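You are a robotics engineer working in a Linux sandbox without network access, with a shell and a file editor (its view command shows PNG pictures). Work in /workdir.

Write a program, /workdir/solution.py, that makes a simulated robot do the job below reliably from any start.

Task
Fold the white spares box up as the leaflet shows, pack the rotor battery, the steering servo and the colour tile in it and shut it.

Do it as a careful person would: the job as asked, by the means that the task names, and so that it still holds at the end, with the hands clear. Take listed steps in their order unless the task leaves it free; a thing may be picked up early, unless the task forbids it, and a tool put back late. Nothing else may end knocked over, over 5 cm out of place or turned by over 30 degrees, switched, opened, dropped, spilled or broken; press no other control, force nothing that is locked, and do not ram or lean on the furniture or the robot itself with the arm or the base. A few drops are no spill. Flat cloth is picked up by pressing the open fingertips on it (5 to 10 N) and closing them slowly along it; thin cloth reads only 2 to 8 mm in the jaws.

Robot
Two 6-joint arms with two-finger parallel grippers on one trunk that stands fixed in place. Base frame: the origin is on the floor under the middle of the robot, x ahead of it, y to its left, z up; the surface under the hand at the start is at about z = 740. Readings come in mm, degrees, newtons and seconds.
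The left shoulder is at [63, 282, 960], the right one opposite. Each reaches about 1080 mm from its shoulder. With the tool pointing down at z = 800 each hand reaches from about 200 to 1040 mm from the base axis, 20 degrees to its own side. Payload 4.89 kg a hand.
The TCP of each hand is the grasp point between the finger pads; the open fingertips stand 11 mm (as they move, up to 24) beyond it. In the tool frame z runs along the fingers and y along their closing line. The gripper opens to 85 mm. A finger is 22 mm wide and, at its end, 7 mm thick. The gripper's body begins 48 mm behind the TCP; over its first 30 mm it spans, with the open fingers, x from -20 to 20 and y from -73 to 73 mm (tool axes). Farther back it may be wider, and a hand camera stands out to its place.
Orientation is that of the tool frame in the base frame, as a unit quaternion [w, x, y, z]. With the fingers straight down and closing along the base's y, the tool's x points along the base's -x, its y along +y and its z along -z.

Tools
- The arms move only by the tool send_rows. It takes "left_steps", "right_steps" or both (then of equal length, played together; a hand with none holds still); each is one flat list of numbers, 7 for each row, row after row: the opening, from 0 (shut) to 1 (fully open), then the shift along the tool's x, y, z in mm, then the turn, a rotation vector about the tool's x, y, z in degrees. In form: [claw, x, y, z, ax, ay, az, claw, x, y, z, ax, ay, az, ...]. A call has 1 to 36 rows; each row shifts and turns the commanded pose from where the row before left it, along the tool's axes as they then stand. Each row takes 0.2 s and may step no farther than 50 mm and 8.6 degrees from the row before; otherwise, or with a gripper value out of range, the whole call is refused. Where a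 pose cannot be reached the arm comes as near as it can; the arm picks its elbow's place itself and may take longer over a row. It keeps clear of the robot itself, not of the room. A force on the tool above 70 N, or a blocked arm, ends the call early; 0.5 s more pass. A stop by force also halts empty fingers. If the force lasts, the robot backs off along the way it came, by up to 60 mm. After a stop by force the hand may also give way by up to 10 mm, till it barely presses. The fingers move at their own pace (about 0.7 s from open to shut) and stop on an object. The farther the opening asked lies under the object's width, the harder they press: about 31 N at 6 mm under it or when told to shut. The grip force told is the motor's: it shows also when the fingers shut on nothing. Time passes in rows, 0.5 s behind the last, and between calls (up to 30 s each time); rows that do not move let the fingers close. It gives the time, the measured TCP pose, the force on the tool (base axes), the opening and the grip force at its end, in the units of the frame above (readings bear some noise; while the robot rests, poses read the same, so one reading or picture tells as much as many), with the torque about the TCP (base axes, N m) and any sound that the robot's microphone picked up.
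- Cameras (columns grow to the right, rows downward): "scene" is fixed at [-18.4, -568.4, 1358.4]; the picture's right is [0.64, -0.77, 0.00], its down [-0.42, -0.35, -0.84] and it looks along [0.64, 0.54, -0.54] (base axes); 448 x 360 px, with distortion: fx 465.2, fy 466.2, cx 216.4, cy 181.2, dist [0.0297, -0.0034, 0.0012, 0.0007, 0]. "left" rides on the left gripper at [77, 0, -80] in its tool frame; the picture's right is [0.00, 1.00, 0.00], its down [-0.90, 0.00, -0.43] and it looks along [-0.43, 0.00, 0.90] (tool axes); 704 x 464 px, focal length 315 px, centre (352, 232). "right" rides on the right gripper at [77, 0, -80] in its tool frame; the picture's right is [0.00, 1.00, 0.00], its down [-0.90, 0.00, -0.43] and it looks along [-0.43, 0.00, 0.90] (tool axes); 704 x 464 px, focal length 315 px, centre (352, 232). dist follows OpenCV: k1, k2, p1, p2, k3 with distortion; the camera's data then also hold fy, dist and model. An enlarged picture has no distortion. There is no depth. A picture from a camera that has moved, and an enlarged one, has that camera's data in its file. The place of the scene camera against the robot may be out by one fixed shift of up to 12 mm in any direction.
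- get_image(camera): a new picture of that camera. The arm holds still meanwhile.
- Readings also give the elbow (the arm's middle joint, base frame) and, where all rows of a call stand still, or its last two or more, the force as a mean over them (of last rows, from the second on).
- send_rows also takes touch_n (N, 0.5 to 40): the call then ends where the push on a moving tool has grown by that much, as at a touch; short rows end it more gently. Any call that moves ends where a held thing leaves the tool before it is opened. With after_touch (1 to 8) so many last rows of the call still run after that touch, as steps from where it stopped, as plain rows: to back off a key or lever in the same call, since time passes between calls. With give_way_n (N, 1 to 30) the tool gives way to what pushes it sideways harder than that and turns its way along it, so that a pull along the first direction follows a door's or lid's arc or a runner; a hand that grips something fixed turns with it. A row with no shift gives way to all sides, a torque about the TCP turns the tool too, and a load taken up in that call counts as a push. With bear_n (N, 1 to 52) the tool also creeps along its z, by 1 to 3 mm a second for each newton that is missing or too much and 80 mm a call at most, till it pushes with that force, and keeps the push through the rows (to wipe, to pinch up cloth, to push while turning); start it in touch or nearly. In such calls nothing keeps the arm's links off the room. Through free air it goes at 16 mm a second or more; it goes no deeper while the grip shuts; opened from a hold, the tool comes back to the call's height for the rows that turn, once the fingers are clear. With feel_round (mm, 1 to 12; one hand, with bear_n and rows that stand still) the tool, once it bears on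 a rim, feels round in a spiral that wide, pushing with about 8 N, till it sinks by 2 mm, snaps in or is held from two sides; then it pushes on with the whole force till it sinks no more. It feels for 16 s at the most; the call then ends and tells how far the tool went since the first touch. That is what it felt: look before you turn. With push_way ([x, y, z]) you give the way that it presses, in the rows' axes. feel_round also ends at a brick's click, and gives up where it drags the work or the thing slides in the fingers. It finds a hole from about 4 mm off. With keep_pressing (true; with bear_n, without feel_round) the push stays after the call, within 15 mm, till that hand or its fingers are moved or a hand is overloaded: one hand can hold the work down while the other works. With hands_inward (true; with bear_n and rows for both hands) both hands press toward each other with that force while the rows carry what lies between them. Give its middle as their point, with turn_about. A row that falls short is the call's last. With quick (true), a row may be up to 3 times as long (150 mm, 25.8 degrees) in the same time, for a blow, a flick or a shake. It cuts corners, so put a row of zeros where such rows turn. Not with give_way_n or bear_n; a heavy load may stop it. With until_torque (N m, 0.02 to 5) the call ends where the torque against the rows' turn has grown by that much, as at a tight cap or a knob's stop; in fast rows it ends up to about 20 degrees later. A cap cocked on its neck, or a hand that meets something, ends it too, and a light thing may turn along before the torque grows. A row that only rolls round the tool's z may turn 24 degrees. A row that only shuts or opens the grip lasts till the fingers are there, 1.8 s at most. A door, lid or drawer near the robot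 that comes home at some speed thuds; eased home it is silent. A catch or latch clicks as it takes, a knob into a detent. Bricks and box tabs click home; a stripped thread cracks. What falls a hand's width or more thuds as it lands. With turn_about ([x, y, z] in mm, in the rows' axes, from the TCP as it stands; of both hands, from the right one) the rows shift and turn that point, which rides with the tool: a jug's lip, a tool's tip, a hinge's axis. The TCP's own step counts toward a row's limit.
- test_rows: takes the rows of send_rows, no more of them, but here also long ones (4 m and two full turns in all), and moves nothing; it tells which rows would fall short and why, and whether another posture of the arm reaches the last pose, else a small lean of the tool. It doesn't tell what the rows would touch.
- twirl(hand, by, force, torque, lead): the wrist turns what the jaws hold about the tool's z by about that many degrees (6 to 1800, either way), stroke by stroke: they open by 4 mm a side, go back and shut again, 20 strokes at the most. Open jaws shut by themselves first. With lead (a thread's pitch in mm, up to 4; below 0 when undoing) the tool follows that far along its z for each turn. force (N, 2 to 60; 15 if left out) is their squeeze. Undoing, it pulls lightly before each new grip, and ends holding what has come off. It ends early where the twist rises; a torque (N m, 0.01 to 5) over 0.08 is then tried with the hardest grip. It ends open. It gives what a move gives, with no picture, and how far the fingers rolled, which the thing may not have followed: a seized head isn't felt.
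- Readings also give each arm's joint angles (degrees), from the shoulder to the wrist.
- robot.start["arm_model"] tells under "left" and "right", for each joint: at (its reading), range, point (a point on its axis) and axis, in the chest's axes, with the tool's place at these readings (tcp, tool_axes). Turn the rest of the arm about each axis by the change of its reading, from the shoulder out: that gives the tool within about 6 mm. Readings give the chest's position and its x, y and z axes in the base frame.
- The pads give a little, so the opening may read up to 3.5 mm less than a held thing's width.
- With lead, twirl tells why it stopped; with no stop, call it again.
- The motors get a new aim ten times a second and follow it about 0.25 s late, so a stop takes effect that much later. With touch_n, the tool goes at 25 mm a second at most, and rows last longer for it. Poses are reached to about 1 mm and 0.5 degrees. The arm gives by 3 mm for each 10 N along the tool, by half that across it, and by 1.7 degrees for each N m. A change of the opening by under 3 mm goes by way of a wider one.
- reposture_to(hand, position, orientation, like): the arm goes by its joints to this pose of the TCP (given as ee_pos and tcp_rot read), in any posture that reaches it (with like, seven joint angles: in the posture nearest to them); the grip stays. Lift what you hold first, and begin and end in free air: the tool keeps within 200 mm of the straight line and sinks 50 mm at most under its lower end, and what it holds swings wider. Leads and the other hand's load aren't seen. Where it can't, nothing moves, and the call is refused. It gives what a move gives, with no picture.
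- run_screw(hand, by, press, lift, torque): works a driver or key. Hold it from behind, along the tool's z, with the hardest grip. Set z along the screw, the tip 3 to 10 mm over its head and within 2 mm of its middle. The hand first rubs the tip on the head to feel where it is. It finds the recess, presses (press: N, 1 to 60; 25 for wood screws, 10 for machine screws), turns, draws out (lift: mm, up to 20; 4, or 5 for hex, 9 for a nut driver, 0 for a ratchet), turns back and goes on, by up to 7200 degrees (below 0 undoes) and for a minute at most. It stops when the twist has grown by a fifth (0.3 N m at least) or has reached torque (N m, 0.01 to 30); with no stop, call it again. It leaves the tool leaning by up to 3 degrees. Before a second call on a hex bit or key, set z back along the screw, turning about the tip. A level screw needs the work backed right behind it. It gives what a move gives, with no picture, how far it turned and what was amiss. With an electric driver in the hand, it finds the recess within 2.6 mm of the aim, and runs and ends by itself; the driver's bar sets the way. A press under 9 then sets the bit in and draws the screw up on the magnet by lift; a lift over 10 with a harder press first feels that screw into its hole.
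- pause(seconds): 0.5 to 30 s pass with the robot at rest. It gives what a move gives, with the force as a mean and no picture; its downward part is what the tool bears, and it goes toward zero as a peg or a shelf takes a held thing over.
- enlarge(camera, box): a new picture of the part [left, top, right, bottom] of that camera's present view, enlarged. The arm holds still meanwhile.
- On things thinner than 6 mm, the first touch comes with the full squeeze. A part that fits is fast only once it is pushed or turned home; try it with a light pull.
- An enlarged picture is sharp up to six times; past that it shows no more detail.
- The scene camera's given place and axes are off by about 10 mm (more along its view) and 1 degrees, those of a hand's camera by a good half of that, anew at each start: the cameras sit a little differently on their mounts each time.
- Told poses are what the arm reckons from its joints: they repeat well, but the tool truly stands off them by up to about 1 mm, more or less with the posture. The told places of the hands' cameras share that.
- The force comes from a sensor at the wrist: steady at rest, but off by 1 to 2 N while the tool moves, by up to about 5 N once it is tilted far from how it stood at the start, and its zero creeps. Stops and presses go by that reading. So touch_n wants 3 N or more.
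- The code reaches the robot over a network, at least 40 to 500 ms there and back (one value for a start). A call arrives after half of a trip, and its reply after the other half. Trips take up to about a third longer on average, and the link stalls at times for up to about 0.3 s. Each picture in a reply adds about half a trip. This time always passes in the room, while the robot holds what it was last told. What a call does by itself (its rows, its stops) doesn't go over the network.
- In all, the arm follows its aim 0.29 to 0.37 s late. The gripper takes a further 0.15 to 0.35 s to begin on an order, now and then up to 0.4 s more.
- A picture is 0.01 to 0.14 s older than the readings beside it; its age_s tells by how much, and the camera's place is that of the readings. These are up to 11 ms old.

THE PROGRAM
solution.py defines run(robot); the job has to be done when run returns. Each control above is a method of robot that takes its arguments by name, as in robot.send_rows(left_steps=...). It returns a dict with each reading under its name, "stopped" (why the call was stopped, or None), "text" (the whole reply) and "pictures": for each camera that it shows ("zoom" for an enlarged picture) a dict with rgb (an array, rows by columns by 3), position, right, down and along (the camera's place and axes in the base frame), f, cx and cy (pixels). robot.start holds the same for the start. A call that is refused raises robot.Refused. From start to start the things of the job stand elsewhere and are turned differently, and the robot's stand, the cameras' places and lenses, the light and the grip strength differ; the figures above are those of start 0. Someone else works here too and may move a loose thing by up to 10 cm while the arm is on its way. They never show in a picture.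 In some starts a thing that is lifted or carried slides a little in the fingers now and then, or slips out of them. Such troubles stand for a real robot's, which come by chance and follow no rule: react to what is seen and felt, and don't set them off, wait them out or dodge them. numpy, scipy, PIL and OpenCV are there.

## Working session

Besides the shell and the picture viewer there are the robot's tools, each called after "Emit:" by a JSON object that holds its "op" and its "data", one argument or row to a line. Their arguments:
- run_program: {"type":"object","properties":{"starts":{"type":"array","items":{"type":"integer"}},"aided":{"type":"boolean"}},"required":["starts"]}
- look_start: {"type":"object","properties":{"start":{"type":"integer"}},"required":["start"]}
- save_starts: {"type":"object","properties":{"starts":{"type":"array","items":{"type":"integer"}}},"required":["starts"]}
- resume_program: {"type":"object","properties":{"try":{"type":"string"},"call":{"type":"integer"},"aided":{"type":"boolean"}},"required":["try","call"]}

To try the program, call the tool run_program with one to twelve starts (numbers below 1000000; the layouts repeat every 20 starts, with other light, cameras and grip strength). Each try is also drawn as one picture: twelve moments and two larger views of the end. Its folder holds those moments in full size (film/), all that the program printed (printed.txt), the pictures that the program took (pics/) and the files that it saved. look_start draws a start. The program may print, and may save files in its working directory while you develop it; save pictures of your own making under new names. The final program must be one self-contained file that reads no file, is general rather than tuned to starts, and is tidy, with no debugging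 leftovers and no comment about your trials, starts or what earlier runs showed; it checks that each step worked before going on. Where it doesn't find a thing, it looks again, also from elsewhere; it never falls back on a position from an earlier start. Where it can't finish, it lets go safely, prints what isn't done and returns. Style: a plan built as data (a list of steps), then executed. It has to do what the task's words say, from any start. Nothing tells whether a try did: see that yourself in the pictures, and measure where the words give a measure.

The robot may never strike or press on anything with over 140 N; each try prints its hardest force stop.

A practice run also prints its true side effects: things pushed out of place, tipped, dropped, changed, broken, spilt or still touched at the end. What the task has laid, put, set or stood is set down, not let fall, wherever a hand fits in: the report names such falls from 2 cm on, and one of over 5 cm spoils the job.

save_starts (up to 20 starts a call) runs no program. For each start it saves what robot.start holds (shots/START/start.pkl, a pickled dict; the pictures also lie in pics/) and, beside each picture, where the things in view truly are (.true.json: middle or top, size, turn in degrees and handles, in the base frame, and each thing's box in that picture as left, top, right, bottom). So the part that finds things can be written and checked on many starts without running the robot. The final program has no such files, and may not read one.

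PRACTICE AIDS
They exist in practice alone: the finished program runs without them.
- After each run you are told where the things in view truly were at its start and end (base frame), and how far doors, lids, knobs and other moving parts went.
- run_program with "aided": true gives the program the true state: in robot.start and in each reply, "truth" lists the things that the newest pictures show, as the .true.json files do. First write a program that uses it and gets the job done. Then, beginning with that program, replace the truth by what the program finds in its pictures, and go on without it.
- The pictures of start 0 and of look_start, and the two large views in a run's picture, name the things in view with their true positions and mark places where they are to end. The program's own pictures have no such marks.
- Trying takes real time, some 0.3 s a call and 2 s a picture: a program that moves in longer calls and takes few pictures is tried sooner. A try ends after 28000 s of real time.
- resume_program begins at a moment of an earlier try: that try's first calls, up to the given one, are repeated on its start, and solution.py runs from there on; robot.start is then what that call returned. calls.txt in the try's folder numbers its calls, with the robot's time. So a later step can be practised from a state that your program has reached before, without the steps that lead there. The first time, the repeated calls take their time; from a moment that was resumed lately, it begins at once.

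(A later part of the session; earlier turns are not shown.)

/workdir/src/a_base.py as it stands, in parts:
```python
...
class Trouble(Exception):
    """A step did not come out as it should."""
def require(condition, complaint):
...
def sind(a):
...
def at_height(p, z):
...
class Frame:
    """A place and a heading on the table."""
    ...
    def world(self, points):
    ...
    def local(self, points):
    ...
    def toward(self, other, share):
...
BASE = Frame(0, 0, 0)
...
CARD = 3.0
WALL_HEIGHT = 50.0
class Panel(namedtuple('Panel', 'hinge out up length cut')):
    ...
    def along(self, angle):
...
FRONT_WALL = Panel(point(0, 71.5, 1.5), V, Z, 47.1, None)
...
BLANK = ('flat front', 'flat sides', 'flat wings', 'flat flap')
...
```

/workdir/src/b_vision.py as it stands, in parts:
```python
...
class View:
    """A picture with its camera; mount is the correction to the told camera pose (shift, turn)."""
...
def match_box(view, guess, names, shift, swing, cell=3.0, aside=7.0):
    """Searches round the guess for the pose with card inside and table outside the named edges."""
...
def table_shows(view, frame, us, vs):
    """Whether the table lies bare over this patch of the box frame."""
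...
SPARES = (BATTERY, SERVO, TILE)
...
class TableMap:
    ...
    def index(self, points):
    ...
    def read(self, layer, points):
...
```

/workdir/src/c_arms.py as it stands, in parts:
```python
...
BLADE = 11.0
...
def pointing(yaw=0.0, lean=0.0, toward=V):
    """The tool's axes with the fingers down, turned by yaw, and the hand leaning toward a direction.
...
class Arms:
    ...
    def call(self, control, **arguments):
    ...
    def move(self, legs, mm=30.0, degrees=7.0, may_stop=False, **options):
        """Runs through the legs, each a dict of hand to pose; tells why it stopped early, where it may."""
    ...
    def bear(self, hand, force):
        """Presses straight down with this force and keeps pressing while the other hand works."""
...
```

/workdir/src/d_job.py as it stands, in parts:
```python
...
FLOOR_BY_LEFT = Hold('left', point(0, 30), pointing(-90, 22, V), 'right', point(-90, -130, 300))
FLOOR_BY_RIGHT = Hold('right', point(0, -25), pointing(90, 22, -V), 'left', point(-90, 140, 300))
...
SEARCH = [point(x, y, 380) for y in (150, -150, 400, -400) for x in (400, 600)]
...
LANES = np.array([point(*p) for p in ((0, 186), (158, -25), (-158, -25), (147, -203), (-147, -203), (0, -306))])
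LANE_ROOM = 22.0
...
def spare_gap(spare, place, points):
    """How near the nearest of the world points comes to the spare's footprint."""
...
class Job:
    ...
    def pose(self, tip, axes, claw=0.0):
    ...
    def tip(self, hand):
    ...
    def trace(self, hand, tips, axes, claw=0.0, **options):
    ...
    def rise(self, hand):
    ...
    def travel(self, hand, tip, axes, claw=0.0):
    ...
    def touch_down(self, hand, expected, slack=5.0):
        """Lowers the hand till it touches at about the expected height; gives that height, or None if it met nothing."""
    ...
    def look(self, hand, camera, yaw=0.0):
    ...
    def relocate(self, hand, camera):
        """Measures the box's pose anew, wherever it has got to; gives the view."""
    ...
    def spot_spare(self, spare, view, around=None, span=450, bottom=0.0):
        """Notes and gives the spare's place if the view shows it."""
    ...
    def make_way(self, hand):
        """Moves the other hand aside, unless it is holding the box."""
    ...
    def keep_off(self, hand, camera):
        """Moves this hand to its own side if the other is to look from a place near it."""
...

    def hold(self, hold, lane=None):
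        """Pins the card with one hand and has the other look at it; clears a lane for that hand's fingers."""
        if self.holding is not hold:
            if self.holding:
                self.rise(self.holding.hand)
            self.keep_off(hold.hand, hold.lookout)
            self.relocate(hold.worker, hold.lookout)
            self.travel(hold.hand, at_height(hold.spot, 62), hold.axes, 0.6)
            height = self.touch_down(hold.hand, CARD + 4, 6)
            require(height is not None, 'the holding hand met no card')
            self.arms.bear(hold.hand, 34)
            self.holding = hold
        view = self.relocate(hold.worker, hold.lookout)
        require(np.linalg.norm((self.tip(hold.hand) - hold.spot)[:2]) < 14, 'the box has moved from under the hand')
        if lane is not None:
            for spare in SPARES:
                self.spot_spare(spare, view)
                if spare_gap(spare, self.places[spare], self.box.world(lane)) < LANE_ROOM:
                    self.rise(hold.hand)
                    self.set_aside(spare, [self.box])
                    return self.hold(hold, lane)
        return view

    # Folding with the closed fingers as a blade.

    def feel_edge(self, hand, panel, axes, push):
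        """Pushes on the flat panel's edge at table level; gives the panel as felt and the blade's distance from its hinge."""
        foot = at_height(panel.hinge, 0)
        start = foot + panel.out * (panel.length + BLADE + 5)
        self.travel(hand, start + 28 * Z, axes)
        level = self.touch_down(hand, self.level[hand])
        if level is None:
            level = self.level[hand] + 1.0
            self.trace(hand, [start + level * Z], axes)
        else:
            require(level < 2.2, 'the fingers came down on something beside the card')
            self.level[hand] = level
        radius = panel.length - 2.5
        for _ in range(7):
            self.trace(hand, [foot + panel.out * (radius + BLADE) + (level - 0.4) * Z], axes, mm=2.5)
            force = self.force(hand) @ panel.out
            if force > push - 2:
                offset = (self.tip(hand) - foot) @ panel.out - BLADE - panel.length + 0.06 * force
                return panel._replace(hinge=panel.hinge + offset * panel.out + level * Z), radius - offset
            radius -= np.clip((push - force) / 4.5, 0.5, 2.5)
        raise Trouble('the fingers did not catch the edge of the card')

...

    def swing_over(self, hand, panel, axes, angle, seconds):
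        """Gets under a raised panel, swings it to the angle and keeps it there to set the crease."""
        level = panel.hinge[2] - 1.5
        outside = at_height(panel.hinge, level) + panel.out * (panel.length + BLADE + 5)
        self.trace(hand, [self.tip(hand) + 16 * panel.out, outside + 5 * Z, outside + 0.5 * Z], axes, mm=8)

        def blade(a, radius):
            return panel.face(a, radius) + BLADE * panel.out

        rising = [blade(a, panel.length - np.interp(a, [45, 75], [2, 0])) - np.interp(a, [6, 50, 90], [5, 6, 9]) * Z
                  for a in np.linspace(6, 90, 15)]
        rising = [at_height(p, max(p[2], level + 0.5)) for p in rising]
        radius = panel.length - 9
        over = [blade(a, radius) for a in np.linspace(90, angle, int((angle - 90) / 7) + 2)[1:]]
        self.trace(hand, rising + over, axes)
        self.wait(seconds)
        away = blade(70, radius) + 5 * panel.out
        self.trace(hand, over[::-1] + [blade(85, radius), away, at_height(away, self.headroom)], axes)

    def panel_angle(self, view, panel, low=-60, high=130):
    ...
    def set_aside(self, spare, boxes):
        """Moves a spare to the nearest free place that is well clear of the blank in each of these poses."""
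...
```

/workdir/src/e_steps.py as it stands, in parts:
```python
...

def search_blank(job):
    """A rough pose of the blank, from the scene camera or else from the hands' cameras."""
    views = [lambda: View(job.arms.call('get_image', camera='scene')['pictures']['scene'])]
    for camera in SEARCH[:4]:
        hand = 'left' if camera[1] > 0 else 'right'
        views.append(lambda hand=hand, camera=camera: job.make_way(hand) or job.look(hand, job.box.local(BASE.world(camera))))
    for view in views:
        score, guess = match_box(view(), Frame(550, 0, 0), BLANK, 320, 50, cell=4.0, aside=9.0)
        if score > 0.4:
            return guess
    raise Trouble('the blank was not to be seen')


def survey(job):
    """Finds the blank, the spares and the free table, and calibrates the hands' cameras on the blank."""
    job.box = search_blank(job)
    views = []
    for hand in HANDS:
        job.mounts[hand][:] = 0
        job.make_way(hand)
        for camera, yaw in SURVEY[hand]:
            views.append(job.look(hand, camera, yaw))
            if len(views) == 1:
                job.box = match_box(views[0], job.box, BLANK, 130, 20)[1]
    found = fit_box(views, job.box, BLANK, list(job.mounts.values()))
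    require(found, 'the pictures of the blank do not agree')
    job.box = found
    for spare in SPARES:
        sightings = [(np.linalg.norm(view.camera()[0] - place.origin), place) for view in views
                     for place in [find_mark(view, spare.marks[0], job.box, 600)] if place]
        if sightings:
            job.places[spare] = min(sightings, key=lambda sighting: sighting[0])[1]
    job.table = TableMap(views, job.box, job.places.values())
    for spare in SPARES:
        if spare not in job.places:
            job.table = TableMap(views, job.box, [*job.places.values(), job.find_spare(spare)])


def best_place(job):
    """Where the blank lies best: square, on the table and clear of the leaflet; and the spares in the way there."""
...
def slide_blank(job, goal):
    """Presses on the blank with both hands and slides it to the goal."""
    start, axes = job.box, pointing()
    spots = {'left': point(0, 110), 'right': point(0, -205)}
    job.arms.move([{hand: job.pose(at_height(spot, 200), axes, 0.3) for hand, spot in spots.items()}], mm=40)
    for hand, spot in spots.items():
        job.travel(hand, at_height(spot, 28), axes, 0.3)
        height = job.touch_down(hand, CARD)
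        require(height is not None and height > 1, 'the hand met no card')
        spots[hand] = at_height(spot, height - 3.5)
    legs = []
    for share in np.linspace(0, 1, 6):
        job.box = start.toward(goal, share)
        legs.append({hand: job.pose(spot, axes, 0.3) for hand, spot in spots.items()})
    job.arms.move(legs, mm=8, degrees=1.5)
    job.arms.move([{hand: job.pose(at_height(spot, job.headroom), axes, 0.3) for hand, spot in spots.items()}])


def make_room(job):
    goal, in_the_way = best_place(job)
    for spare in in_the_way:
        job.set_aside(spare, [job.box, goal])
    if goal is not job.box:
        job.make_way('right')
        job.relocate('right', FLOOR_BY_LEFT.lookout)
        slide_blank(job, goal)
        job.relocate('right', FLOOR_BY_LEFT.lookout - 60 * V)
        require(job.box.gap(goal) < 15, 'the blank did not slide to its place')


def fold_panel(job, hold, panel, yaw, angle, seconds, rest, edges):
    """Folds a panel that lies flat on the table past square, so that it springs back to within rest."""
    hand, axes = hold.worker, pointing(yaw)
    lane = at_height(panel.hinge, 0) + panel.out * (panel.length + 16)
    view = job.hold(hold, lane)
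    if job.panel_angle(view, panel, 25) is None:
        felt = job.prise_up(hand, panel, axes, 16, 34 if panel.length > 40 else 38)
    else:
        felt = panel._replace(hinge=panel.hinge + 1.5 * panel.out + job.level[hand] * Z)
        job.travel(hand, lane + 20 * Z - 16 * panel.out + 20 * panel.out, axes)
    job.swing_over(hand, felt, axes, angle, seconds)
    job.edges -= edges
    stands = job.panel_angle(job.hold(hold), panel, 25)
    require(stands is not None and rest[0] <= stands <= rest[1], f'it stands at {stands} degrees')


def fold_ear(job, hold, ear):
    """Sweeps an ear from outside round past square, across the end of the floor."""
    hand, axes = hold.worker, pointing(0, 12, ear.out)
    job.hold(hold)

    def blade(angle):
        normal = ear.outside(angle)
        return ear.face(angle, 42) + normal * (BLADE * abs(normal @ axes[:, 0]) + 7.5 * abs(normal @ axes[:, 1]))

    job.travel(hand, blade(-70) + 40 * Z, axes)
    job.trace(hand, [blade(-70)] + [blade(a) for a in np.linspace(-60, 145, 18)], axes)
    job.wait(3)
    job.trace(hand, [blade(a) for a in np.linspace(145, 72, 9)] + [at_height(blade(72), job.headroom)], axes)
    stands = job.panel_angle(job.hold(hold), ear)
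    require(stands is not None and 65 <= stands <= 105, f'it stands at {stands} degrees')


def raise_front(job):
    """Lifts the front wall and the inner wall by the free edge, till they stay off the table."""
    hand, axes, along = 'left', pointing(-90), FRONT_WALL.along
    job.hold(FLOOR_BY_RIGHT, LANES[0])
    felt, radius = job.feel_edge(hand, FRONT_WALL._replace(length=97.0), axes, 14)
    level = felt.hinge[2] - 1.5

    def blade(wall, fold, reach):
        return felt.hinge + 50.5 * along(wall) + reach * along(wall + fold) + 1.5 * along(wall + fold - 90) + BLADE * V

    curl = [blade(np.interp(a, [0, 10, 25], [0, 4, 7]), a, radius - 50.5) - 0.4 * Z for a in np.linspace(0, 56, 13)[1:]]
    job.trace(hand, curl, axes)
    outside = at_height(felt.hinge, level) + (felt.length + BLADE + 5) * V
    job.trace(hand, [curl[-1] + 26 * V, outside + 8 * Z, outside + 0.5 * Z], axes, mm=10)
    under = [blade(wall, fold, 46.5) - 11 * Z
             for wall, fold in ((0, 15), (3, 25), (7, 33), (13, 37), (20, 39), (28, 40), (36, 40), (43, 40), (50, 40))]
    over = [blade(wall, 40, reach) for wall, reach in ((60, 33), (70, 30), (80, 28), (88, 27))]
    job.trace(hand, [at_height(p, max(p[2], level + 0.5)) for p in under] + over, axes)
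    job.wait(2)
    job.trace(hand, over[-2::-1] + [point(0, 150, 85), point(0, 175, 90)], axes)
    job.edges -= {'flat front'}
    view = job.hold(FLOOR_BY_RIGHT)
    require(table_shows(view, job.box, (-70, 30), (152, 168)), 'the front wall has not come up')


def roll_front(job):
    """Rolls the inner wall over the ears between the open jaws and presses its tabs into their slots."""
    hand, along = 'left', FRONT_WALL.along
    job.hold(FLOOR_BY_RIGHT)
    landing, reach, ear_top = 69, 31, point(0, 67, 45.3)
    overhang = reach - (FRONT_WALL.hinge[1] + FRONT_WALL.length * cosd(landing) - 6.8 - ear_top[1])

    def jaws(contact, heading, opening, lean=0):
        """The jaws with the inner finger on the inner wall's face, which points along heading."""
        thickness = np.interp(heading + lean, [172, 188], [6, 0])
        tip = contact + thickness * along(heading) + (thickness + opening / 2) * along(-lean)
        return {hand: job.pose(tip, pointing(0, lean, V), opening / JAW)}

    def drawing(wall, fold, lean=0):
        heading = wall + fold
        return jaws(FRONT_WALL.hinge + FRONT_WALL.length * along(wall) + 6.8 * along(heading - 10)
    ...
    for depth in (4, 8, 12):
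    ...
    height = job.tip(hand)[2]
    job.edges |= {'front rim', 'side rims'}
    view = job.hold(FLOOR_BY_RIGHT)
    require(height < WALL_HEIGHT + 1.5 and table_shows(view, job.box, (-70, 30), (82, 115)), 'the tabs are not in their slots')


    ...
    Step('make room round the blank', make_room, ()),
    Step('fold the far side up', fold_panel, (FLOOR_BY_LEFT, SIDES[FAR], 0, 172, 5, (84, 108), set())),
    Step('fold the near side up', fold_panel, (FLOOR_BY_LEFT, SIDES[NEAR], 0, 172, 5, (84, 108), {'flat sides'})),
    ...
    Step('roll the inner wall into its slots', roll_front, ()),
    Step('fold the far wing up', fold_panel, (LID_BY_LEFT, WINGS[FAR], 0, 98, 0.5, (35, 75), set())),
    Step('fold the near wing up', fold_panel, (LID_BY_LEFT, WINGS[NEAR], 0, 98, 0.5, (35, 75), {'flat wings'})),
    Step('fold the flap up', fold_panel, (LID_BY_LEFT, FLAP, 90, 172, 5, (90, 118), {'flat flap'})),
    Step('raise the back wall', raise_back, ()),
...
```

View /tmp/m.png

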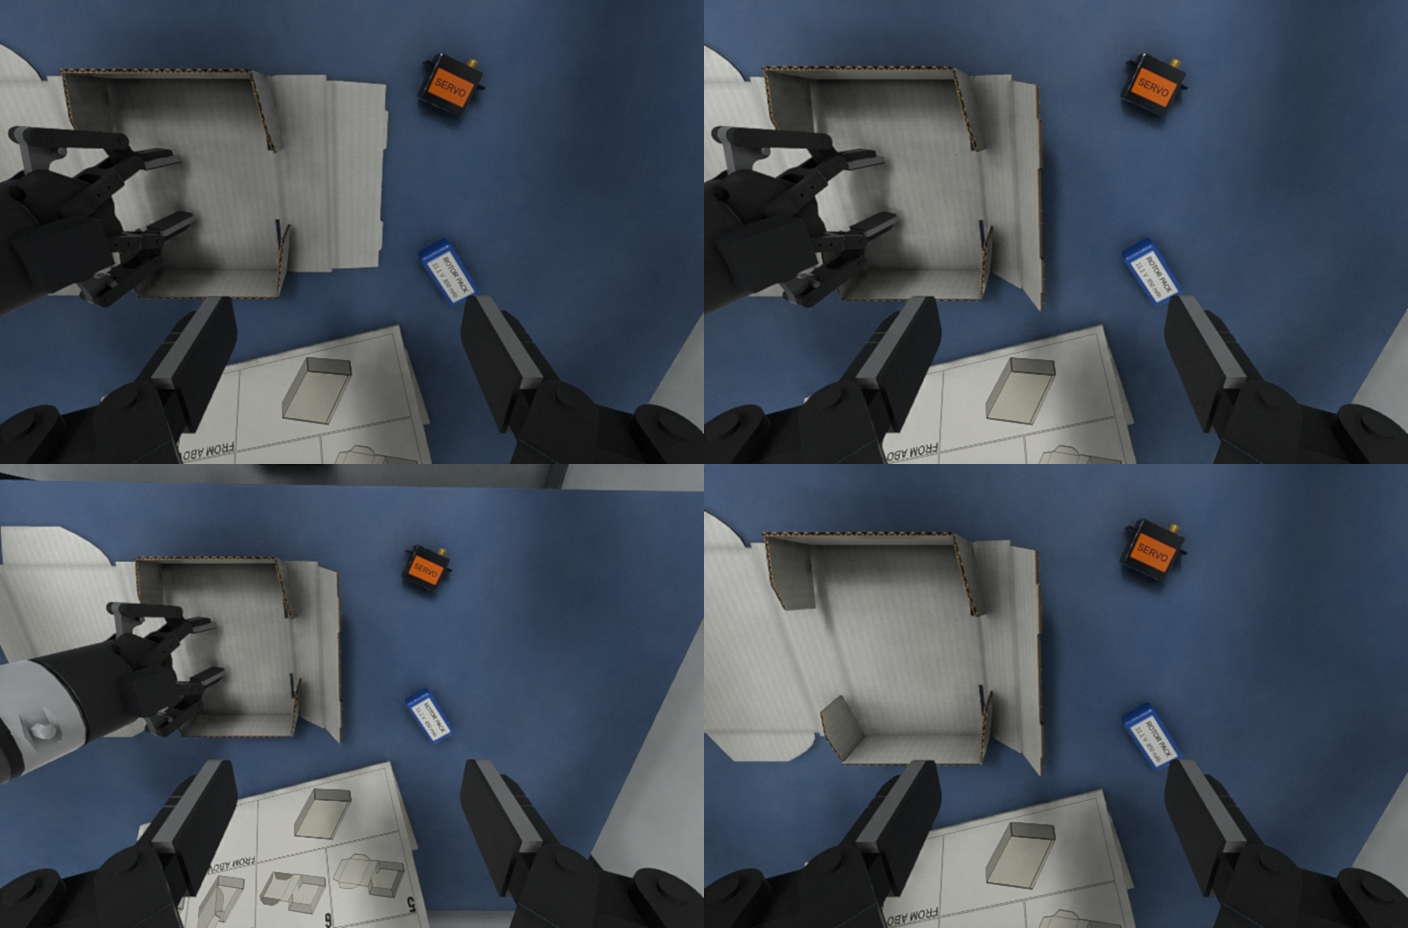

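```bash
cd /workdir && python3 - <<'EOF'
import re
p='src/d_job.py'; s=open(p).read()
old=s[s.index("    def hold(self, hold, lane=None):"):s.index("    # Folding with the closed fingers")]
new='''    def pin(self, hold):
        self.travel(hold.hand, at_height(hold.spot, 62), hold.axes, 0.6)
        require(self.touch_down(hold.hand, CARD + 4, 6) is not None, 'the holding hand met no card')
        self.arms.bear(hold.hand, 34)
        self.holding = hold

    def hold(self, hold, lane=None):
        """Pins the card with one hand and has the other look at it; clears a lane for that hand's fingers."""
        if self.holding is not hold:
            if self.holding:
                self.rise(self.holding.hand)
            self.keep_off(hold.hand, hold.lookout)
            self.relocate(hold.worker, hold.lookout)
            self.pin(hold)
        view = self.relocate(hold.worker, hold.lookout)
        require(np.linalg.norm((self.tip(hold.hand) - hold.spot)[:2]) < 14, 'the box has moved from under the hand')
        if lane is not None:
            for spare in SPARES:
                self.spot_spare(spare, view)
                if spare_gap(spare, self.places[spare], self.box.world(lane)) < LANE_ROOM:
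                    self.rise(hold.hand)
                    self.set_aside(spare, [self.box])
                    return self.hold(hold, lane)
        return view

'''
s=s.replace(old,new)
old=s[s.index("    def feel_edge(self"):s.index("    def swing_over(")]
new='''    def as_seen(self, hand, panel):
        """The panel where the pictures put it, at the table's height as this hand has felt it."""
        return panel._replace(hinge=panel.hinge + 0.5 * panel.out + self.level[hand] * Z)

    def feel_edge(self, hand, panel, axes, push):
        """Pushes on the panel's edge at table level; gives the panel as felt and the blade's distance from its hinge.

        The distance is None where the edge gives way because it is off the table already.
        """
        foot = at_height(panel.hinge, 0)
        start = foot + panel.out * (panel.length + BLADE + 5)
        self.travel(hand, start + 28 * Z, axes)
        level = self.touch_down(hand, self.level[hand])
        if level is None:
            level = self.level[hand] + 1.0
            self.trace(hand, [start + level * Z], axes)
        else:
            require(level < 2.2, 'the fingers came down on something beside the card')
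            self.level[hand] = level
        radius = panel.length - 2.5
        for _ in range(7):
            self.trace(hand, [foot + panel.out * (radius + BLADE) + (level - 0.4) * Z], axes, mm=2.5)
            force = self.force(hand) @ panel.out
            if force > push - 2:
                offset = (self.tip(hand) - foot) @ panel.out - BLADE - panel.length + 0.06 * force
                return panel._replace(hinge=panel.hinge + offset * panel.out + level * Z), radius - offset
            radius -= np.clip((push - force) / 4.5, 0.5, 2.5)
        return self.as_seen(hand, panel), None

    def prise_up(self, hand, panel, axes, push, angle):
        """Lifts a flat panel's edge by friction, so that it stays a little off the table; gives the panel as felt."""
        panel, radius = self.feel_edge(hand, panel, axes, push)
        if radius is not None:
            self.trace(hand, [panel.hinge + radius * panel.along(a) + (BLADE + 1.5 * sind(a)) * panel.out - 1.9 * Z
                              for a in np.linspace(0, angle, max(9, int(angle / 3) + 2))[1:]], axes)
        return panel

'''
s=s.replace(old,new)
open(p,'w').write(s)

p='src/e_steps.py'; s=open(p).read()
old=s[s.index("def search_blank"):s.index("def survey")]
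new='''def search_blank(job):
    """A rough pose of the blank, from the scene camera or else from the hands' cameras."""
    def views():
        yield View(job.arms.call('get_image', camera='scene')['pictures']['scene'])
        for camera in SEARCH[:4]:
            hand = 'left' if camera[1] > 0 else 'right'
            job.make_way(hand)
            yield job.look(hand, job.box.local(BASE.world(camera)))

    for view in views():
        score, guess = match_box(view, Frame(550, 0, 0), BLANK, 320, 50, cell=4.0, aside=9.0)
        if score > 0.4:
            return guess
    raise Trouble('the blank was not to be seen')


'''
s=s.replace(old,new)
s=s.replace('''"""Presses on the blank with both hands and slides it to the goal."""''','''"""Presses on the blank with both hands and draws it toward the goal; it lags behind, as the fingers slip on it."""''')
s=s.replace("for share in np.linspace(0, 1, 6):\n        job.box = start","for share in np.linspace(0, 1.25, 6):\n        job.box = start")
s=s.replace('''job.arms.move([{hand: job.pose(at_height(spot, job.headroom), axes, 0.3) for hand, spot in spots.items()}])
''','''job.arms.move([{hand: job.pose(at_height(spot, job.headroom), axes, 0.3) for hand, spot in spots.items()}])
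    job.box = start.toward(goal, 0.8)
''')
old=s[s.index("def make_room"):s.index("def fold_ear")]
new='''def make_room(job):
    """Slides the blank and moves the spares till the fingers have room all round it."""
    for _ in range(6):
        goal, in_the_way = best_place(job)
        for spare in in_the_way:
            job.set_aside(spare, [job.box, goal])
        if goal is job.box:
            return
        slide_blank(job, goal)
        job.make_way('right')
        job.relocate('right', FLOOR_BY_LEFT.lookout + 40 * V + 50 * Z)
    require(job.table.read(job.table.clear, job.box.world(LANES)).min() > 15, 'there is no room for the fingers')


def fold_panel(job, hold, panel, yaw, angle, seconds, least, edges):
    """Folds a panel up from the table and past square, so far that it springs back to no less than the least angle."""
    hand, axes = hold.worker, pointing(yaw)
    lane = at_height(panel.hinge, 0) + panel.out * (panel.length + 16)
    if job.panel_angle(job.hold(hold, lane), panel, 25) is None:
        felt = job.prise_up(hand, panel, axes, 16, 34 if panel.length > 40 else 38)
    else:
        felt = job.as_seen(hand, panel)
        job.travel(hand, lane + 20 * Z - 12 * panel.out, axes)
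    job.swing_over(hand, felt, axes, angle, seconds)
    job.edges -= edges
    stands = job.panel_angle(job.hold(hold), panel, 25)
    require(stands is not None and stands >= least, f'it stands at {stands} degrees')


'''
s=s.replace(old,new)
s=s.replace("job.travel(hand, lane + 20 * Z - 12 * panel.out, axes)","job.travel(hand, lane + 20 * Z, axes)")
s=s.replace("(84, 108)","84").replace("(35, 75)","35").replace("(90, 118)","90")
s=s.replace('''    curl = [blade(np.interp(a, [0, 10, 25], [0, 4, 7]), a, radius - 50.5) - 0.4 * Z for a in np.linspace(0, 56, 13)[1:]]
    job.trace(hand, curl, axes)
    outside = at_height(felt.hinge, level) + (felt.length + BLADE + 5) * V
    job.trace(hand, [curl[-1] + 26 * V, outside + 8 * Z, outside + 0.5 * Z], axes, mm=10)
''','''    if radius is not None:
        job.trace(hand, [blade(np.interp(a, [0, 10, 25], [0, 4, 7]), a, radius - 50.5) - 0.4 * Z
                         for a in np.linspace(0, 56, 13)[1:]], axes)
    outside = at_height(felt.hinge, level) + (felt.length + BLADE + 5) * V
    job.trace(hand, [job.tip(hand) + 26 * V, outside + 8 * Z, outside + 0.5 * Z], axes, mm=10)
''')
s=s.replace('''    job.edges -= {'flat front'}
    view = job.hold(FLOOR_BY_RIGHT)
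    require(table_shows(view, job.box, (-70, 30), (152, 168)), 'the front wall has not come up')
''','''    view = job.look(hand, FLOOR_BY_RIGHT.lookout)
    require(table_shows(view, job.box, (-70, 30), (156, 170)), 'the front wall has not come up')
    job.edges -= {'flat front'}
''')
s=s.replace('''    hand, along = 'left', FRONT_WALL.along
    job.hold(FLOOR_BY_RIGHT)
''','''    hand, along = 'left', FRONT_WALL.along
    if not job.holding:
        job.make_way('right')
        job.relocate('right', FLOOR_BY_LEFT.lookout)
        job.pin(FLOOR_BY_RIGHT)
''')
s=s.replace('''    job.edges |= {'front rim', 'side rims'}
    view = job.hold(FLOOR_BY_RIGHT)
    require(height < WALL_HEIGHT + 1.5 and table_shows(view, job.box, (-70, 30), (82, 115)), 'the tabs are not in their slots')
''','''    view = job.look(hand, FLOOR_BY_RIGHT.lookout)
    require(height < WALL_HEIGHT + 1.5 and table_shows(view, job.box, (-70, 30), (82, 115)), 'the tabs are not in their slots')
    job.edges |= {'front rim', 'side rims'}
''')
open(p,'w').write(s)
EOF
python3 build.py dev tries=1 resume=runs/029_start3/state8.pkl
```

```text
resume after call 95
```

Emit:
{"op": "resume_program", "data": {
  "try": "029_start3",
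  "call": 95,
  "aided": true
}}

```text
start 3: the program ran to its end; ended at 259 s after 35 calls; force stops 1, the hardest at 72 N; side effects: fs box is still touched; picture: runs/030_start3/film.png
truly, at the start (base frame, mm): white spares box middle [553.0, 44.0, 741.0], turned -179.0 degrees; rotor battery middle [646.0, 292.0, 750.0], turned 35.0 degrees; white spares box inside top [553.0, 42.0, 743.0], turned -179.0 degrees; steering servo middle [459.0, 267.0, 750.0], turned 69.0 degrees; colour tile middle [447.0, -289.0, 749.0], turned 167.0 degrees; white spares box left lid wing middle [665.0, -143.0, 741.0], turned to 0.0 degrees (shut 90.0, open 0.0); white spares box lid flap middle [556.0, -227.0, 741.0], turned to 0.0 degrees (shut 90.0, open 0.0); white spares box lid middle [555.0, -142.0, 741.0], turned to -0.0 degrees (shut 90.0, open 0.0); white spares box left back ear middle [674.0, -50.0, 741.0], turned to 0.0 degrees (shut 90.0, open 0.0); white spares box inner wall middle [551.0, 192.0, 741.0], turned to 0.0 degrees (shut 90.0, open 0.0); white spares box wall top middle [551.0, 166.0, 741.0], turned to -0.0 degrees (shut 90.0, open 0.0); white spares box back wall middle [554.0, -52.0, 741.0], turned to -0.0 degrees (shut 90.0, open 0.0); white spares box front wall middle [552.0, 139.0, 741.0], turned to -0.0 degrees (shut 90.0, open 0.0); white spares box right lid wing middle [445.0, -146.0, 741.0], turned to 0.0 degrees (shut 90.0, open 0.0); white spares box right front ear middle [432.0, 140.0, 741.0], turned to -0.0 degrees (shut 90.0, open 0.0); white spares box left front ear middle [672.0, 142.0, 741.0], turned to -0.0 degrees (shut 90.0, open 0.0)
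truly, at the end (base frame, mm): white spares box middle [556.0, 44.0, 741.0], turned -179.0 degrees; rotor battery middle [646.0, 292.0, 750.0], turned 35.0 degrees; white spares box inside top [556.0, 42.0, 743.0], turned -179.0 degrees; steering servo middle [459.0, 267.0, 750.0], turned 69.0 degrees; colour tile middle [447.0, -289.0, 749.0], turned 167.0 degrees; white spares box inner wall middle [555.0, 148.0, 800.0], turned to 10.9 degrees (shut 90.0, open 0.0); white spares box wall top middle [555.0, 152.0, 774.0], turned to 52.5 degrees (shut 90.0, open 0.0); white spares box front wall middle [555.0, 134.0, 756.0], turned to 37.9 degrees (shut 90.0, open 0.0); white spares box back wall middle [557.0, -51.0, 742.0], turned to 0.1 degrees (shut 90.0, open 0.0); white spares box right front ear middle [489.0, 113.0, 765.0], turned to 87.4 degrees (shut 90.0, open 0.0); white spares box left back ear middle [627.0, -28.0, 764.0], turned to 80.9 degrees (shut 90.0, open 0.0); white spares box right back ear middle [487.0, -29.0, 764.0], turned to 81.5 degrees (shut 90.0, open 0.0); white spares box left front ear middle [623.0, 114.0, 765.0], turned to 87.4 degrees (shut 90.0, open 0.0); white spares box left side middle [653.0, 45.0, 765.0], turned to 91.0 degrees (shut 90.0, open 0.0); white spares box right side middle [460.0, 43.0, 765.0], turned to 91.0 degrees (shut 90.0, open 0.0); white spares box lid middle [558.0, -141.0, 742.0], turned to -0.1 degrees (shut 90.0, open 0.0)
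truly, parts that move: white spares box left lid wing turns from 90 (shut) to 0 (open) degrees: 0 at the start, 0 to 0 on the way, -0 at the end; white spares box lid flap turns from 90 (shut) to 0 (open) degrees: 0 at the start, 0 to 0 on the way, 0 at the end; white spares box lid turns from 90 (shut) to 0 (open) degrees: -0 at the start, -0.2 to -0 on the way, -0.1 at the end; white spares box left back ear turns from 90 (shut) to 0 (open) degrees: 0 at the start, -74.6 to 142.2 on the way, 80.9 at the end; white spares box inner wall turns from 90 (shut) to 0 (open) degrees: 0 at the start, -1.2 to 26.2 on the way, 10.9 at the end; white spares box wall top turns from 90 (shut) to 0 (open) degrees: -0 at the start, -0 to 96.5 on the way, 52.5 at the end; white spares box back wall turns from 90 (shut) to 0 (open) degrees: -0 at the start, -0 to 0.2 on the way, 0.1 at the end; white spares box front wall turns from 90 (shut) to 0 (open) degrees: -0 at the start, -0 to 68.3 on the way, 37.9 at the end
roll the inner wall into its slots: the front wall does not stand
END at step 9 {'RS': 91, 'LS': 91, 'RF': 87, 'LF': 87, 'RB': 82, 'LB': 81, 'FW': 38, 'WT': 52, 'IW': 11, 'BW': 0, 'LID': 0}
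```

```bash
cd /workdir && cat runs/030_start3/log.txt | cut -c1-220; grep -n "def roll4" -A42 prim.py
```

```text
== 8 raise the front wall (after call 95)
  #96 t=199 RS=87 LS=87 RF=80 LF=80 RB=82 LB=81 |l [-13.1 139.5 209.1] F[-0.  -0.3 -0.5] o85 
  look left box555.0,44.6,0.7 err[-0.  -0.6  0.3] 
  spare rotor battery [ 93.  245.7] 35 err [ 1.2 -0.1] 0
  spare steering servo [-87.9 220.2] 68 err [1.1 6.2] 1
  #98 t=203  |l [  0.  184.3  28.5] F[ 0.3 -0.1  0.6] o0 
  #99 t=204  |l [  0.2 184.2   5.1] F[ 0.2 -0.5  0.2] o0 
  #100 t=206  |l [ -0.3 184.    0.4] F[-0.2 -0.3  0.3] o0 stopped in row 6 (left hand): the force on the tool changed by as much as was asked; the c
  #101 t=208  |l [  0.3 180.3   0.3] F[-0.1  8.   2.4] o0 
  #102 t=208  |l [  0.3 180.2   0.4] F[-1.9 12.2  3.2] o0 
  #103 t=212 WT=43 IW=15 |l [  0.8 156.4  44.7] F[1.  6.8 3.2] o0 
  #104 t=214 WT=16 IW=-1 |l [  0.3 186.4   0.6] F[ 0.4 -0.7  0.3] o0 
  #105 t=217 RS=84 LS=84 RF=85 LF=85 FW=63 WT=64 IW=12 |l [ 0.9 70.7 75.8] F[-1.2  1.5  2.8] o0 
  #106 t=220  |l [ 0.9 70.5 75.7] F[-1.   1.1  2.5] o0 |r [  1.2 -25.2   5.9] F[-3.5 -1.5 32.8] o54 
  #107 t=222 RF=80 LF=80 FW=32 WT=33 IW=1 |l [  0.4 175.7  89.5] F[ 0.2 -0.4 -0.6] o0 
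  #108 t=223  |l [  0.7 175.7 110.4] F[-0.3 -0.3  0. ] o0 
  #109 t=226  |l [-12.3 140.3 209.3] F[ 0.2  0.3 -0.5] o85 
== 9 roll the inner wall into its slots (after call 110)
  #111 t=227  |l [ -0.  195.6  90. ] F[-0.2 -0.5 -0.6] o52 
  #112 t=229 FW=38 |l [  0.4 159.4  60. ] F[-0.3 -0.1 -0.9] o52 
  #113 t=232 RF=85 LF=85 FW=66 WT=56 IW=7 |l [ 0.7 96.8 79. ] F[1.3 1.9 1.3] o52 
  #114 t=234 WT=80 IW=9 |l [ 0.4 79.9 63.2] F[-0.5  0.7  3.3] o53 
  #115 t=235 RS=90 LS=90 RF=88 LF=88 WT=96 IW=11 |l [ 0.7 75.8 49.7] F[-2.4 -1.7  8.5] o54 
  #116 t=237  |l [ 0.5 71.6 48.6] F[-1.4 -3.9 13.3] o48 
  #117 t=239 WT=94 IW=15 |l [ 1.  68.2 47.8] F[-2.7 -7.3 19. ] o44 
  #118 t=240 WT=86 IW=26 |l [ 1.1 67.2 48.2] F[-5.2 -0.5 32.1] o32 
  #119 t=242  |l [ 1.3 67.5 48.8] F[-6.9  3.7 39.7] o28 
  #120 t=244 RF=90 LF=90 IW=24 |l [ 1.4 67.5 48.8] F[-8.4  3.7 44.3] o27 
  #121 t=245 FW=68 |l [ 1.5 67.4 48.8] F[-8.1  3.6 43.9] o27 
  #122 t=246 WT=88 |l [ 1.6 67.4 48.8] F[-9.5  4.3 46.2] o27 
  #123 t=247  |l [ 1.6 67.1 48.8] F[-8.8  5.1 55.1] o26 
  #124 t=249  |l [ 1.7 66.7 48.6] F[-10.7   6.1  64.6] o26 
  #125 t=250 IW=22 |l [ 2.5 65.3 49.6] F[-3.9 -2.1  7. ] o18 stopped in row 4 (left hand): the force on the tool passed its limit at 72 N (the readings
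  #126 t=252 FW=64 WT=91 IW=20 |l [ 1.8 69.5 31.9] F[1.2 1.3 6.8] o84 
  #127 t=253 RF=87 LF=87 FW=38 WT=52 IW=11 |l [ 0.4 69.5 98.1] F[-0.  -0.2 -0.3] o52 
  #128 t=254  |l [ 0.4 68.3 62.4] F[0.2 0.1 0.2] o0 
  #129 t=257  |l [-0.7 68.3 55.1] F[ 0.2 -0.2  0. ] o0 
  #130 t=259  |l [-0.6 68.1 45.9] F[ 0.3 -0.1  0.2] o0 
roll the inner wall into its slots: the front wall does not stand
END at step 9 {'RS': 91, 'LS': 91, 'RF': 87, 'LF': 87, 'RB': 82, 'LB': 81, 'FW': 38, 'WT': 52, 'IW': 11, 'BW': 0, 'LID': 0}
177:    def roll4(s,h,land=78,r=28):
178-        D=lambda a: cosd(a)*V+sind(a)*Z
179-        H=np.array([0,71.5,1.5]); C=np.array([0,67,45.3])
180-        def at(c,d,o,lean=0):
181-            k=np.interp(d+lean,[172,188],[6,0])
182-            return {h:s.tip(c+k*D(d)+D(-lean)*(k+o/2),ori(0,lean,90),o/85)}
183-        def leg(fw,th,lean=0):
184-            d=fw+th
185-            return at(H+47.1*D(fw)+6.8*D(fw+th-10)+r*D(d)+1.5*D(d-90),d,52,lean)
186-        q=r-(71.5+47.1*cosd(land)-6.8-67)
187-        def piv(d,o): return at(C+q*D(d)+3*D(d-90),d,o)
188-        s.go({h:s.tip((0,195,90),ori(0,15,90),52/85)})
189-        s.go([leg(20,25,15),leg(35,35,15)]); s.ang('at')
190-        for grp in([leg(45,42,10),leg(55,50,5),leg(land-8,58),leg(land-4,67)],[leg(land-2,78),leg(land,92)],[leg(land,183-land)],[piv(200,46)],[piv(215,40)],[piv(230,31)],[piv(245,23)],[piv(258,16)],[piv(270,9)]):
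191-            s.go(grp,mm=6); s.ang(f'r o{s.last[h+"_opening"]} g{s.last[h+"_grip_force"]}')
192-        R=ori(0); z=45.3-q
193-        s.to(h,(0,68.3,z),R,0); s.ang(f'squeeze o{s.last[h+"_opening"]}')
194-        for dz in(4,8,12):
195-            s.to(h,(0,68.3,z-dz),R,0,mm=1); s.ang(f'down o{s.last[h+"_opening"]}')
196-        s.pic('right')
197-        s.to(h,(0,68.3,z-6),R,.6); s.ang('opened')
198-        s.to(h,(0,68,120),R,.6); s.ang('up')
199-    def raise_back(s,h):
200-        R=ori(90); e=-V; L=181.7
201-        H,z0,P=s.edge(h,np.array([0,-71.5,0]),e,L,R,push=7); H=H+Z*z0; print('H',H)
202-        rad=(P-H)@e-11
203-        pts=[H+e*(rad*cosd(a)+11+1.5*sind(a))+Z*(rad*sind(a)-.4-np.interp(a,[35,70],[0,18])) for a in np.linspace(0,90,31)[1:]]
204-        for i in range(0,30,5): s.path(h,pts[i:i+5],R); s.ang('  b')
205-    def lidpt(s,L,r=112,bw=90):
206-        return np.array([0,-71.5-47.1*cosd(bw),1.5+47.1*sind(bw)])+r*(V*sind(L)+Z*cosd(L))+1.5*(Z*sind(L)-V*cosd(L))-11*V
207-    def raise_back(s,h):
208-        R=ori(90); e=-V; L=181.7
209-        H,z0,P=s.edge(h,np.array([0,-71.5,0]),e,L,R,push=6); H=H+Z*z0
210-        rad=(P-H)@e-11
211-        pts=[H+e*(rad*cosd(a)+11+1.5*sind(a))+Z*(rad*sind(a)-.4) for a in np.linspace(0,50,18)[1:]]
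212-        s.path(h,pts,R); s.ang('first')
213-        s.path(h,[pts[-1]+e*60,H+e*(L+25)+Z*70],R,mm=12); s.ang('second')
214-        R=ori(90,25,-90); cor=11*np.array([0,-cosd(25),-sind(25)])
215-        s.go([{h:s.tip(H+e*(L+6)+Z*11+cor,R)}]); s.ang('under')
216-        D=lambda a: e*cosd(a)+Z*sind(a)
217-        up=np.array([0,-sind(25),cosd(25)])
218-        pts=[]
219-        for a in np.linspace(7,90,22):
```

```bash
cd /workdir && ls runs; for r in 017 018 019 020; do echo "=== $r"; cat runs/${r}_start3/printed.txt | cut -c1-200 | head -30; tail -12 runs/${r}_start3/solution.py | cut -c1-200; done
```

```text
002_start1
003_start3
004_start3
005_start3
006_start3
007_start3
008_start3
009_start3
010_start3
011_start3
012_start3
013_start3
014_start3
015_start3
016_start3
017_start3
018_start3
019_start3
020_start3
021_start3
022_start3
023_start3
024_start3
025_start3
026_start3
027_start3
028_start10
028_start11
028_start15
028_start5
028_start7
028_start8
029_start11
029_start3
029_start5
030_start3
=== 017
ear over t=108 RS=86 LS=89 RF=-41 LF=141 RB=82 LB=83 box[   0.     0.4    1.  -179.     0. ] |l [59.2 43.2 24.2] F[-1.5  0.2 -0.1] 
held t=111   |l [59.1 43.2 24.2] F[-1.1  0.  -0.1] 
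ear rest t=116 LS=86 LF=80  |l [ 60.3  92.7 103.8] F[-0.3 -0.5 -0.4] 
ear over t=122 RS=90 RF=141  |l [-59.2  43.8  24.1] F[-0.1  0.3  0.4] 
held t=125   |l [-59.3  43.4  23.6] F[ 0.2  0.1 -0.1] 
ear rest t=128 RS=87 RF=80  |l [-60.2  92.9 104.2] F[-0.4 -0.8 -0.8] 
  edge 1 -3.0 12.2 [  0.3 181.2   0.4] 0.3
   f t=141 WT=45 IW=15  |l [  0.2 157.2  44.6] F[0.5 6.4 3.7] 
second t=143 WT=18 IW=-1  |l [ -0.6 187.1   0.9] F[-0.2 -0.4  0.3] 
   s t=146 FW=40 WT=43 IW=10  |l [ -0.8 119.3  76.4] F[-1.6  2.7  0.3] 
   t t=147 RS=84 LS=84 RF=86 LF=85 FW=65 WT=61  |l [-0.7 71.4 76.1] F[0.5 1.9 2.7] 
rest t=152 RF=80 LF=80 FW=33 WT=32 IW=1  |l [ -0.7 174.7  90.2] F[-0.4 -0.4 -0.4] 
at t=156 FW=39  |l [ -1.  155.3  53. ] F[-0.9  0.  -1.1] 
r(88, 42) o47.5 g0.2 t=161 RF=88 LF=88 FW=82 WT=46 IW=5  |l [-0.3 81.9 78.9] F[-0.9  1.6  0.2] 
r(90, 68) o47.5 g0.4 t=162 RF=96 LF=96 FW=91 WT=56 IW=8  |l [-0.3 65.5 68. ] F[0.3 0.7 3.1] 
r(90, 92) o48.5 g0.4 t=164 RS=87 LS=87 RF=98 WT=78 IW=10  |l [-0.3 61.1 51.9] F[ 0.9 -1.3  4.1] 
r(90, 105) o48.0 g0.6 t=165 RS=89 LS=89 RF=94 LF=94 WT=90  |l [-0.1 61.4 44.2] F[ 0.4 -0.8  3.7] 
r(90, 120) o44.9 g1.2 t=167 RF=91 LF=91 FW=88 WT=98 IW=17  |l [-0.  61.9 37.3] F[ 0.9 -0.8  6.9] 
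r(90, 135) o36.5 g1.3 t=168 IW=31  |l [-0.  62.  31.2] F[ 0.7 -1.7  6.5] 
r(90, 150) o27.6 g3.1 t=170 IW=44  |l [-0.3 61.6 26.1] F[ 0.9 -4.9  3.8] 
r(90, 165) o18.7 g4.7 t=172 IW=61  |l [-0.2 64.2 23.7] F[ 0.1 -2.9  6.5] 
r(90, 180) o18.5 g21.3 t=173 IW=63  |l [-0.2 64.3 23.6] F[ 1.1 -9.3  6.9] 
squeeze t=174 WT=96  |l [-0.2 64.4 23.6] F[  1.1 -10.6   2.6] 
       18.5 20.7
down t=176   |l [-0.3 64.2 23.5] F[-1.9 -9.2 15.9] 
opened t=178 WT=86 IW=49  |l [-0.5 67.8 16.5] F[-0.3 -2.   0.9] 
up t=179 RF=87 LF=87 FW=50 WT=56 IW=34  |l [ -1.   68.6 120.7] F[-0.3 -0.2 -0.3] 
        s.to(h,(0,68.1,16),R,.8); s.ang('opened')
        s.to(h,(0,68,120),R,.8); s.ang('up')
def run(robot):
    b=Work(robot); b.frame((555,43.6),0.8); b.claw={'left':0,'right':.6}; b.show=['left']
    Re=ori(0,12,90); b.pic('scene')
    b.ear('left',1,1,Re,144,wait=3)
    b.ear('left',-1,1,Re,144,wait=3)
    b.go({'left':b.tip((0,185,120),ori(-90))}); b.pic('left')
    b.raise_front('left')
    if b.truth['front wall']['now']<30: return
    b.roll3('left')
    b.pic('left')
=== 018
jam t=174 RS=90 LS=90 RF=90 LF=90 RB=81 LB=83 FW=89 WT=96 IW=63 box[   1.     0.4    1.  -179.     0. ] |l [-0.2 64.4 23.5] F[  1.1 -10.6   2.6] |r [ -0.6 -24.9   5.9] F[-4.1 -0.9 33.1] 
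z23.5 o18.5 t=176   |l [-0.2 64.6 23.6] F[  1.5 -10.9   0.4] |r [ -0.6 -24.8   5.8] F[-4.  -0.9 33.2] 
z25 o18.5 t=177   |l [-0.3 64.9 23.6] F[  2.8 -11.   -3.8] |r [ -0.6 -24.6   5.8] F[-4.3 -0.1 33. ] 
z26.5 o18.5 t=178   |l [-0.5 65.2 23.6] F[ 0.8 -8.4 -6. ] |r [ -0.6 -24.4   5.8] F[-4.1  0.4 33.1] 
z28 o18.5 t=179 IW=65  |l [-0.5 65.3 24. ] F[ 1.8 -9.4 -9.8] |r [ -0.7 -24.    6.1] F[-4.   0.8 33.4] 
z29.5 o18.5 t=180 WT=94  |l [-0.5 65.3 25.1] F[  1.6  -9.3 -11.1] |r [ -0.7 -23.8   6.4] F[-4.   1.4 33.9] 
z27 o18.0 t=182 IW=67  |l [-0.5 65.6 24. ] F[ 1.7 -8.2 -8.8] |r [ -0.7 -23.7   6. ] F[-3.6  2.1 33. ] 
z24 o18.0 t=183   |l [-0.4 65.8 24. ] F[-0.2 -5.2 -2. ] |r [ -0.7 -23.5   6. ] F[-3.6  1.8 32.9] 
z21 o18.0 t=184   |l [-0.5 65.8 24. ] F[-1.2 -4.3  5.9] |r [ -0.7 -23.5   6. ] F[-3.6  2.1 32.6] 
z18 o18.0 t=186   |l [-0.4 65.8 24. ] F[-4.2 -3.1 13.2] |r [ -0.8 -23.5   6.1] F[-3.4  2.  32.3] 
z15 o18.0 t=187   |l [-0.4 65.8 24. ] F[-2.3 -2.7 18.7] |r [ -0.9 -23.5   6.1] F[-3.6  2.  32.3] 
taken
opened t=189 WT=89 IW=54  |l [-0.8 68.  18. ] F[-0.6 -2.8  0.6] |r [ -0.7 -23.5   6. ] F[-3.6  2.  32.6] 
up t=190 RF=87 LF=87 FW=50 WT=56 IW=38  |l [ -0.7  68.8 120.5] F[-0.2 -0.1 -0.7] |r [ -0.7 -23.5   6. ] F[-3.8  1.6 32.9] 
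        s.to(h,(0,68.1,16),R,.8); s.ang('opened')
        s.to(h,(0,68,120),R,.8); s.ang('up')
def run(robot):
    b=Work(robot); b.frame((555,43.6),0.8); b.claw={'left':0,'right':.6}; b.show=['left','right']
    h='left'; R=ori(0); b.cmd[h]=b.tip((0,68.1,21.6),R,0)[:2]
    b.pic('right'); b.pic('left'); b.ang('jam')
    for z in (23.5,25,26.5,28,29.5,27,24,21,18,15):
        b.to(h,(0,68.1,z),R,0,mm=1); b.ang(f'z{z} o{b.last[h+"_opening"]}')
        if z in(29.5,15): b.pic('right'); b.pic('left')
    print(b.last['text'][-300:])
    b.to(h,(0,68.1,17),R,.6); b.ang('opened')
    b.to(h,(0,68,120),R,.6); b.ang('up'); b.pic('right')
=== 019
at t=157 RS=84 LS=84 RF=80 LF=80 RB=81 LB=83 FW=40 WT=32 box[   1.     0.4    1.  -179.     0. ] |l [ -0.8 157.7  57.3] F[-0.9  0.1 -0.7] 
r o51.6 g0.0 t=161 RF=87 LF=87 FW=76 WT=50 IW=6  |l [-0.  91.1 76.5] F[0.4 1.3 0.2] 
r o52.1 g0.8 t=162 RF=89 LF=89 FW=83 WT=72 IW=10  |l [ 0.3 73.4 59.2] F[-0.7  0.2  4.8] 
r o52.1 g0.5 t=164 RS=89 LS=89 WT=89  |l [ 0.6 72.1 49.2] F[0.5 0.1 4.4] 
r o47.5 g2.2 t=165 WT=93 IW=13  |l [ 0.3 68.2 45.3] F[-0.9 -1.6  9.7] 
r o41.3 g1.8 t=168 WT=84 IW=36  |l [ 0.7 67.2 40. ] F[-0.5 -1.4  9.1] 
r o32.4 g2.5 t=169 FW=85 WT=79 IW=54  |l [ 1.  65.3 35.2] F[-0.1 -3.6  8.1] 
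r o24.7 g3.5 t=170 FW=87 WT=81 IW=66  |l [ 0.8 64.6 29.5] F[ 1.1 -6.9  2.2] 
r o17.5 g3.5 t=172 WT=85 IW=76  |l [ 0.7 65.4 26.4] F[ 0.8 -5.6  1.2] 
r o15.6 g19.4 t=174 WT=83 IW=82  |l [ 0.5 65.9 26.2] F[ 0.3 -5.6  3.3] 
squeeze o15.6 t=175   |l [ 0.5 66.  26.2] F[ 0.1 -5.4  3.8] 
down o15.6 t=176   |l [ 0.5 66.  26.2] F[-2.9 -2.6 13.4] 
down o15.1 t=178   |l [ 0.6 66.1 26.2] F[-4.4 -1.7 21.8] 
down o15.1 t=179   |l [ 0.6 66.1 26.1] F[-7.4 -0.5 32.1] 
opened t=181 WT=77 IW=68  |l [-0.2 68.1 18.8] F[-0.  -1.6  0.9] 
up t=182 LF=87 FW=51 WT=49 IW=48  |l [ -0.6  68.2 119.8] F[-0.3 -0.3 -0.6] 
        R=ori(0); z=45.3-q
        s.to(h,(0,68.3,z),R,0); s.ang(f'squeeze o{s.last[h+"_opening"]}')
        for dz in(4,8,12):
            s.to(h,(0,68.3,z-dz),R,0,mm=1); s.ang(f'down o{s.last[h+"_opening"]}')
        s.pic('right')
        s.to(h,(0,68.3,z-6),R,.6); s.ang('opened')
        s.to(h,(0,68,120),R,.6); s.ang('up')
def run(robot):
    b=Work(robot); b.frame((555,43.6),0.8); b.claw={'left':0,'right':.6}; b.show=['left']
    b.pic('left')
    b.roll4('left')
    b.pic('left')
=== 020
at t=157 RS=84 LS=84 RF=80 LF=80 RB=81 LB=83 FW=40 WT=32 box[   1.     0.4    1.  -179.     0. ] |l [ -0.7 158.8  59.8] F[-0.8  0.1 -0.5] 
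r o51.6 g0.0 t=160 RF=86 LF=86 FW=70 WT=53 IW=7  |l [ 0.5 96.3 78.6] F[0.8 1.6 0.7] 
r o52.1 g0.4 t=162 FW=72 WT=77 IW=9  |l [ 0.  79.7 62.7] F[-1.   0.9  3.6] 
r o53.3 g2.4 t=164 RS=90 LS=90 RF=89 LF=89 WT=95 IW=12  |l [ 0.2 74.9 48.9] F[-1.9 -1.3  7.9] 
r o48.5 g4.1 t=165 IW=14  |l [-0.  71.3 47.8] F[-0.8 -3.5 13.4] 
r o43.7 g6.6 t=167 WT=91 IW=18  |l [ 0.3 67.9 46.7] F[-1.8 -6.6 20.1] 
r o33.6 g9.7 t=168 FW=75 WT=69 IW=50  |l [ 0.4 68.1 44.5] F[-2.9  0.7 24.8] 
r o27.1 g17.2 t=170 FW=82 WT=34 IW=98  |l [ 0.7 66.2 39.2] F[-1.4 -2.5 19.2] 
r o20.9 g1.4 t=172 FW=87 WT=66 IW=86  |l [-0.4 64.9 30.2] F[ 2.  -2.5  2.1] stopped in row 1 (left hand): the held thing left 
r o11.5 g9.9 t=174 FW=89 WT=71 IW=102  |l [-0.5 67.6 28.5] F[ 0.  -6.6  1.8] 
squeeze o10.3 t=175 IW=108  |l [-0.5 68.2 28.5] F[-0.3 -5.7  1.1] 
down o9.1 t=176 IW=110  |l [-0.5 68.5 28.2] F[-3.5 -2.  12.7] 
down o9.6 t=178 WT=75 IW=106  |l [-0.5 68.5 27.7] F[-5.4 -0.9 20.1] 
down o9.6 t=179 WT=80 IW=100  |l [-0.2 68.5 26.6] F[-7.2 -0.3 27. ]  heard: click, click
opened t=181   |l [ 0.4 69.8 22.6] F[ 0.1 -0.4  0. ] 
up t=183   |l [  0.3  68.7 119.2] F[ 0.1 -0.5 -0.7] 
        R=ori(0); z=45.3-q
        s.to(h,(0,68.3,z),R,0); s.ang(f'squeeze o{s.last[h+"_opening"]}')
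        for dz in(4,8,12):
            s.to(h,(0,68.3,z-dz),R,0,mm=1); s.ang(f'down o{s.last[h+"_opening"]}')
        s.pic('right')
        s.to(h,(0,68.3,z-6),R,.6); s.ang('opened')
        s.to(h,(0,68,120),R,.6); s.ang('up')
def run(robot):
    b=Work(robot); b.frame((555,43.6),0.8); b.claw={'left':0,'right':.6}; b.show=['left']
    b.pic('left')
    b.roll4('left',land=69,r=31)
    b.pic('left')
```

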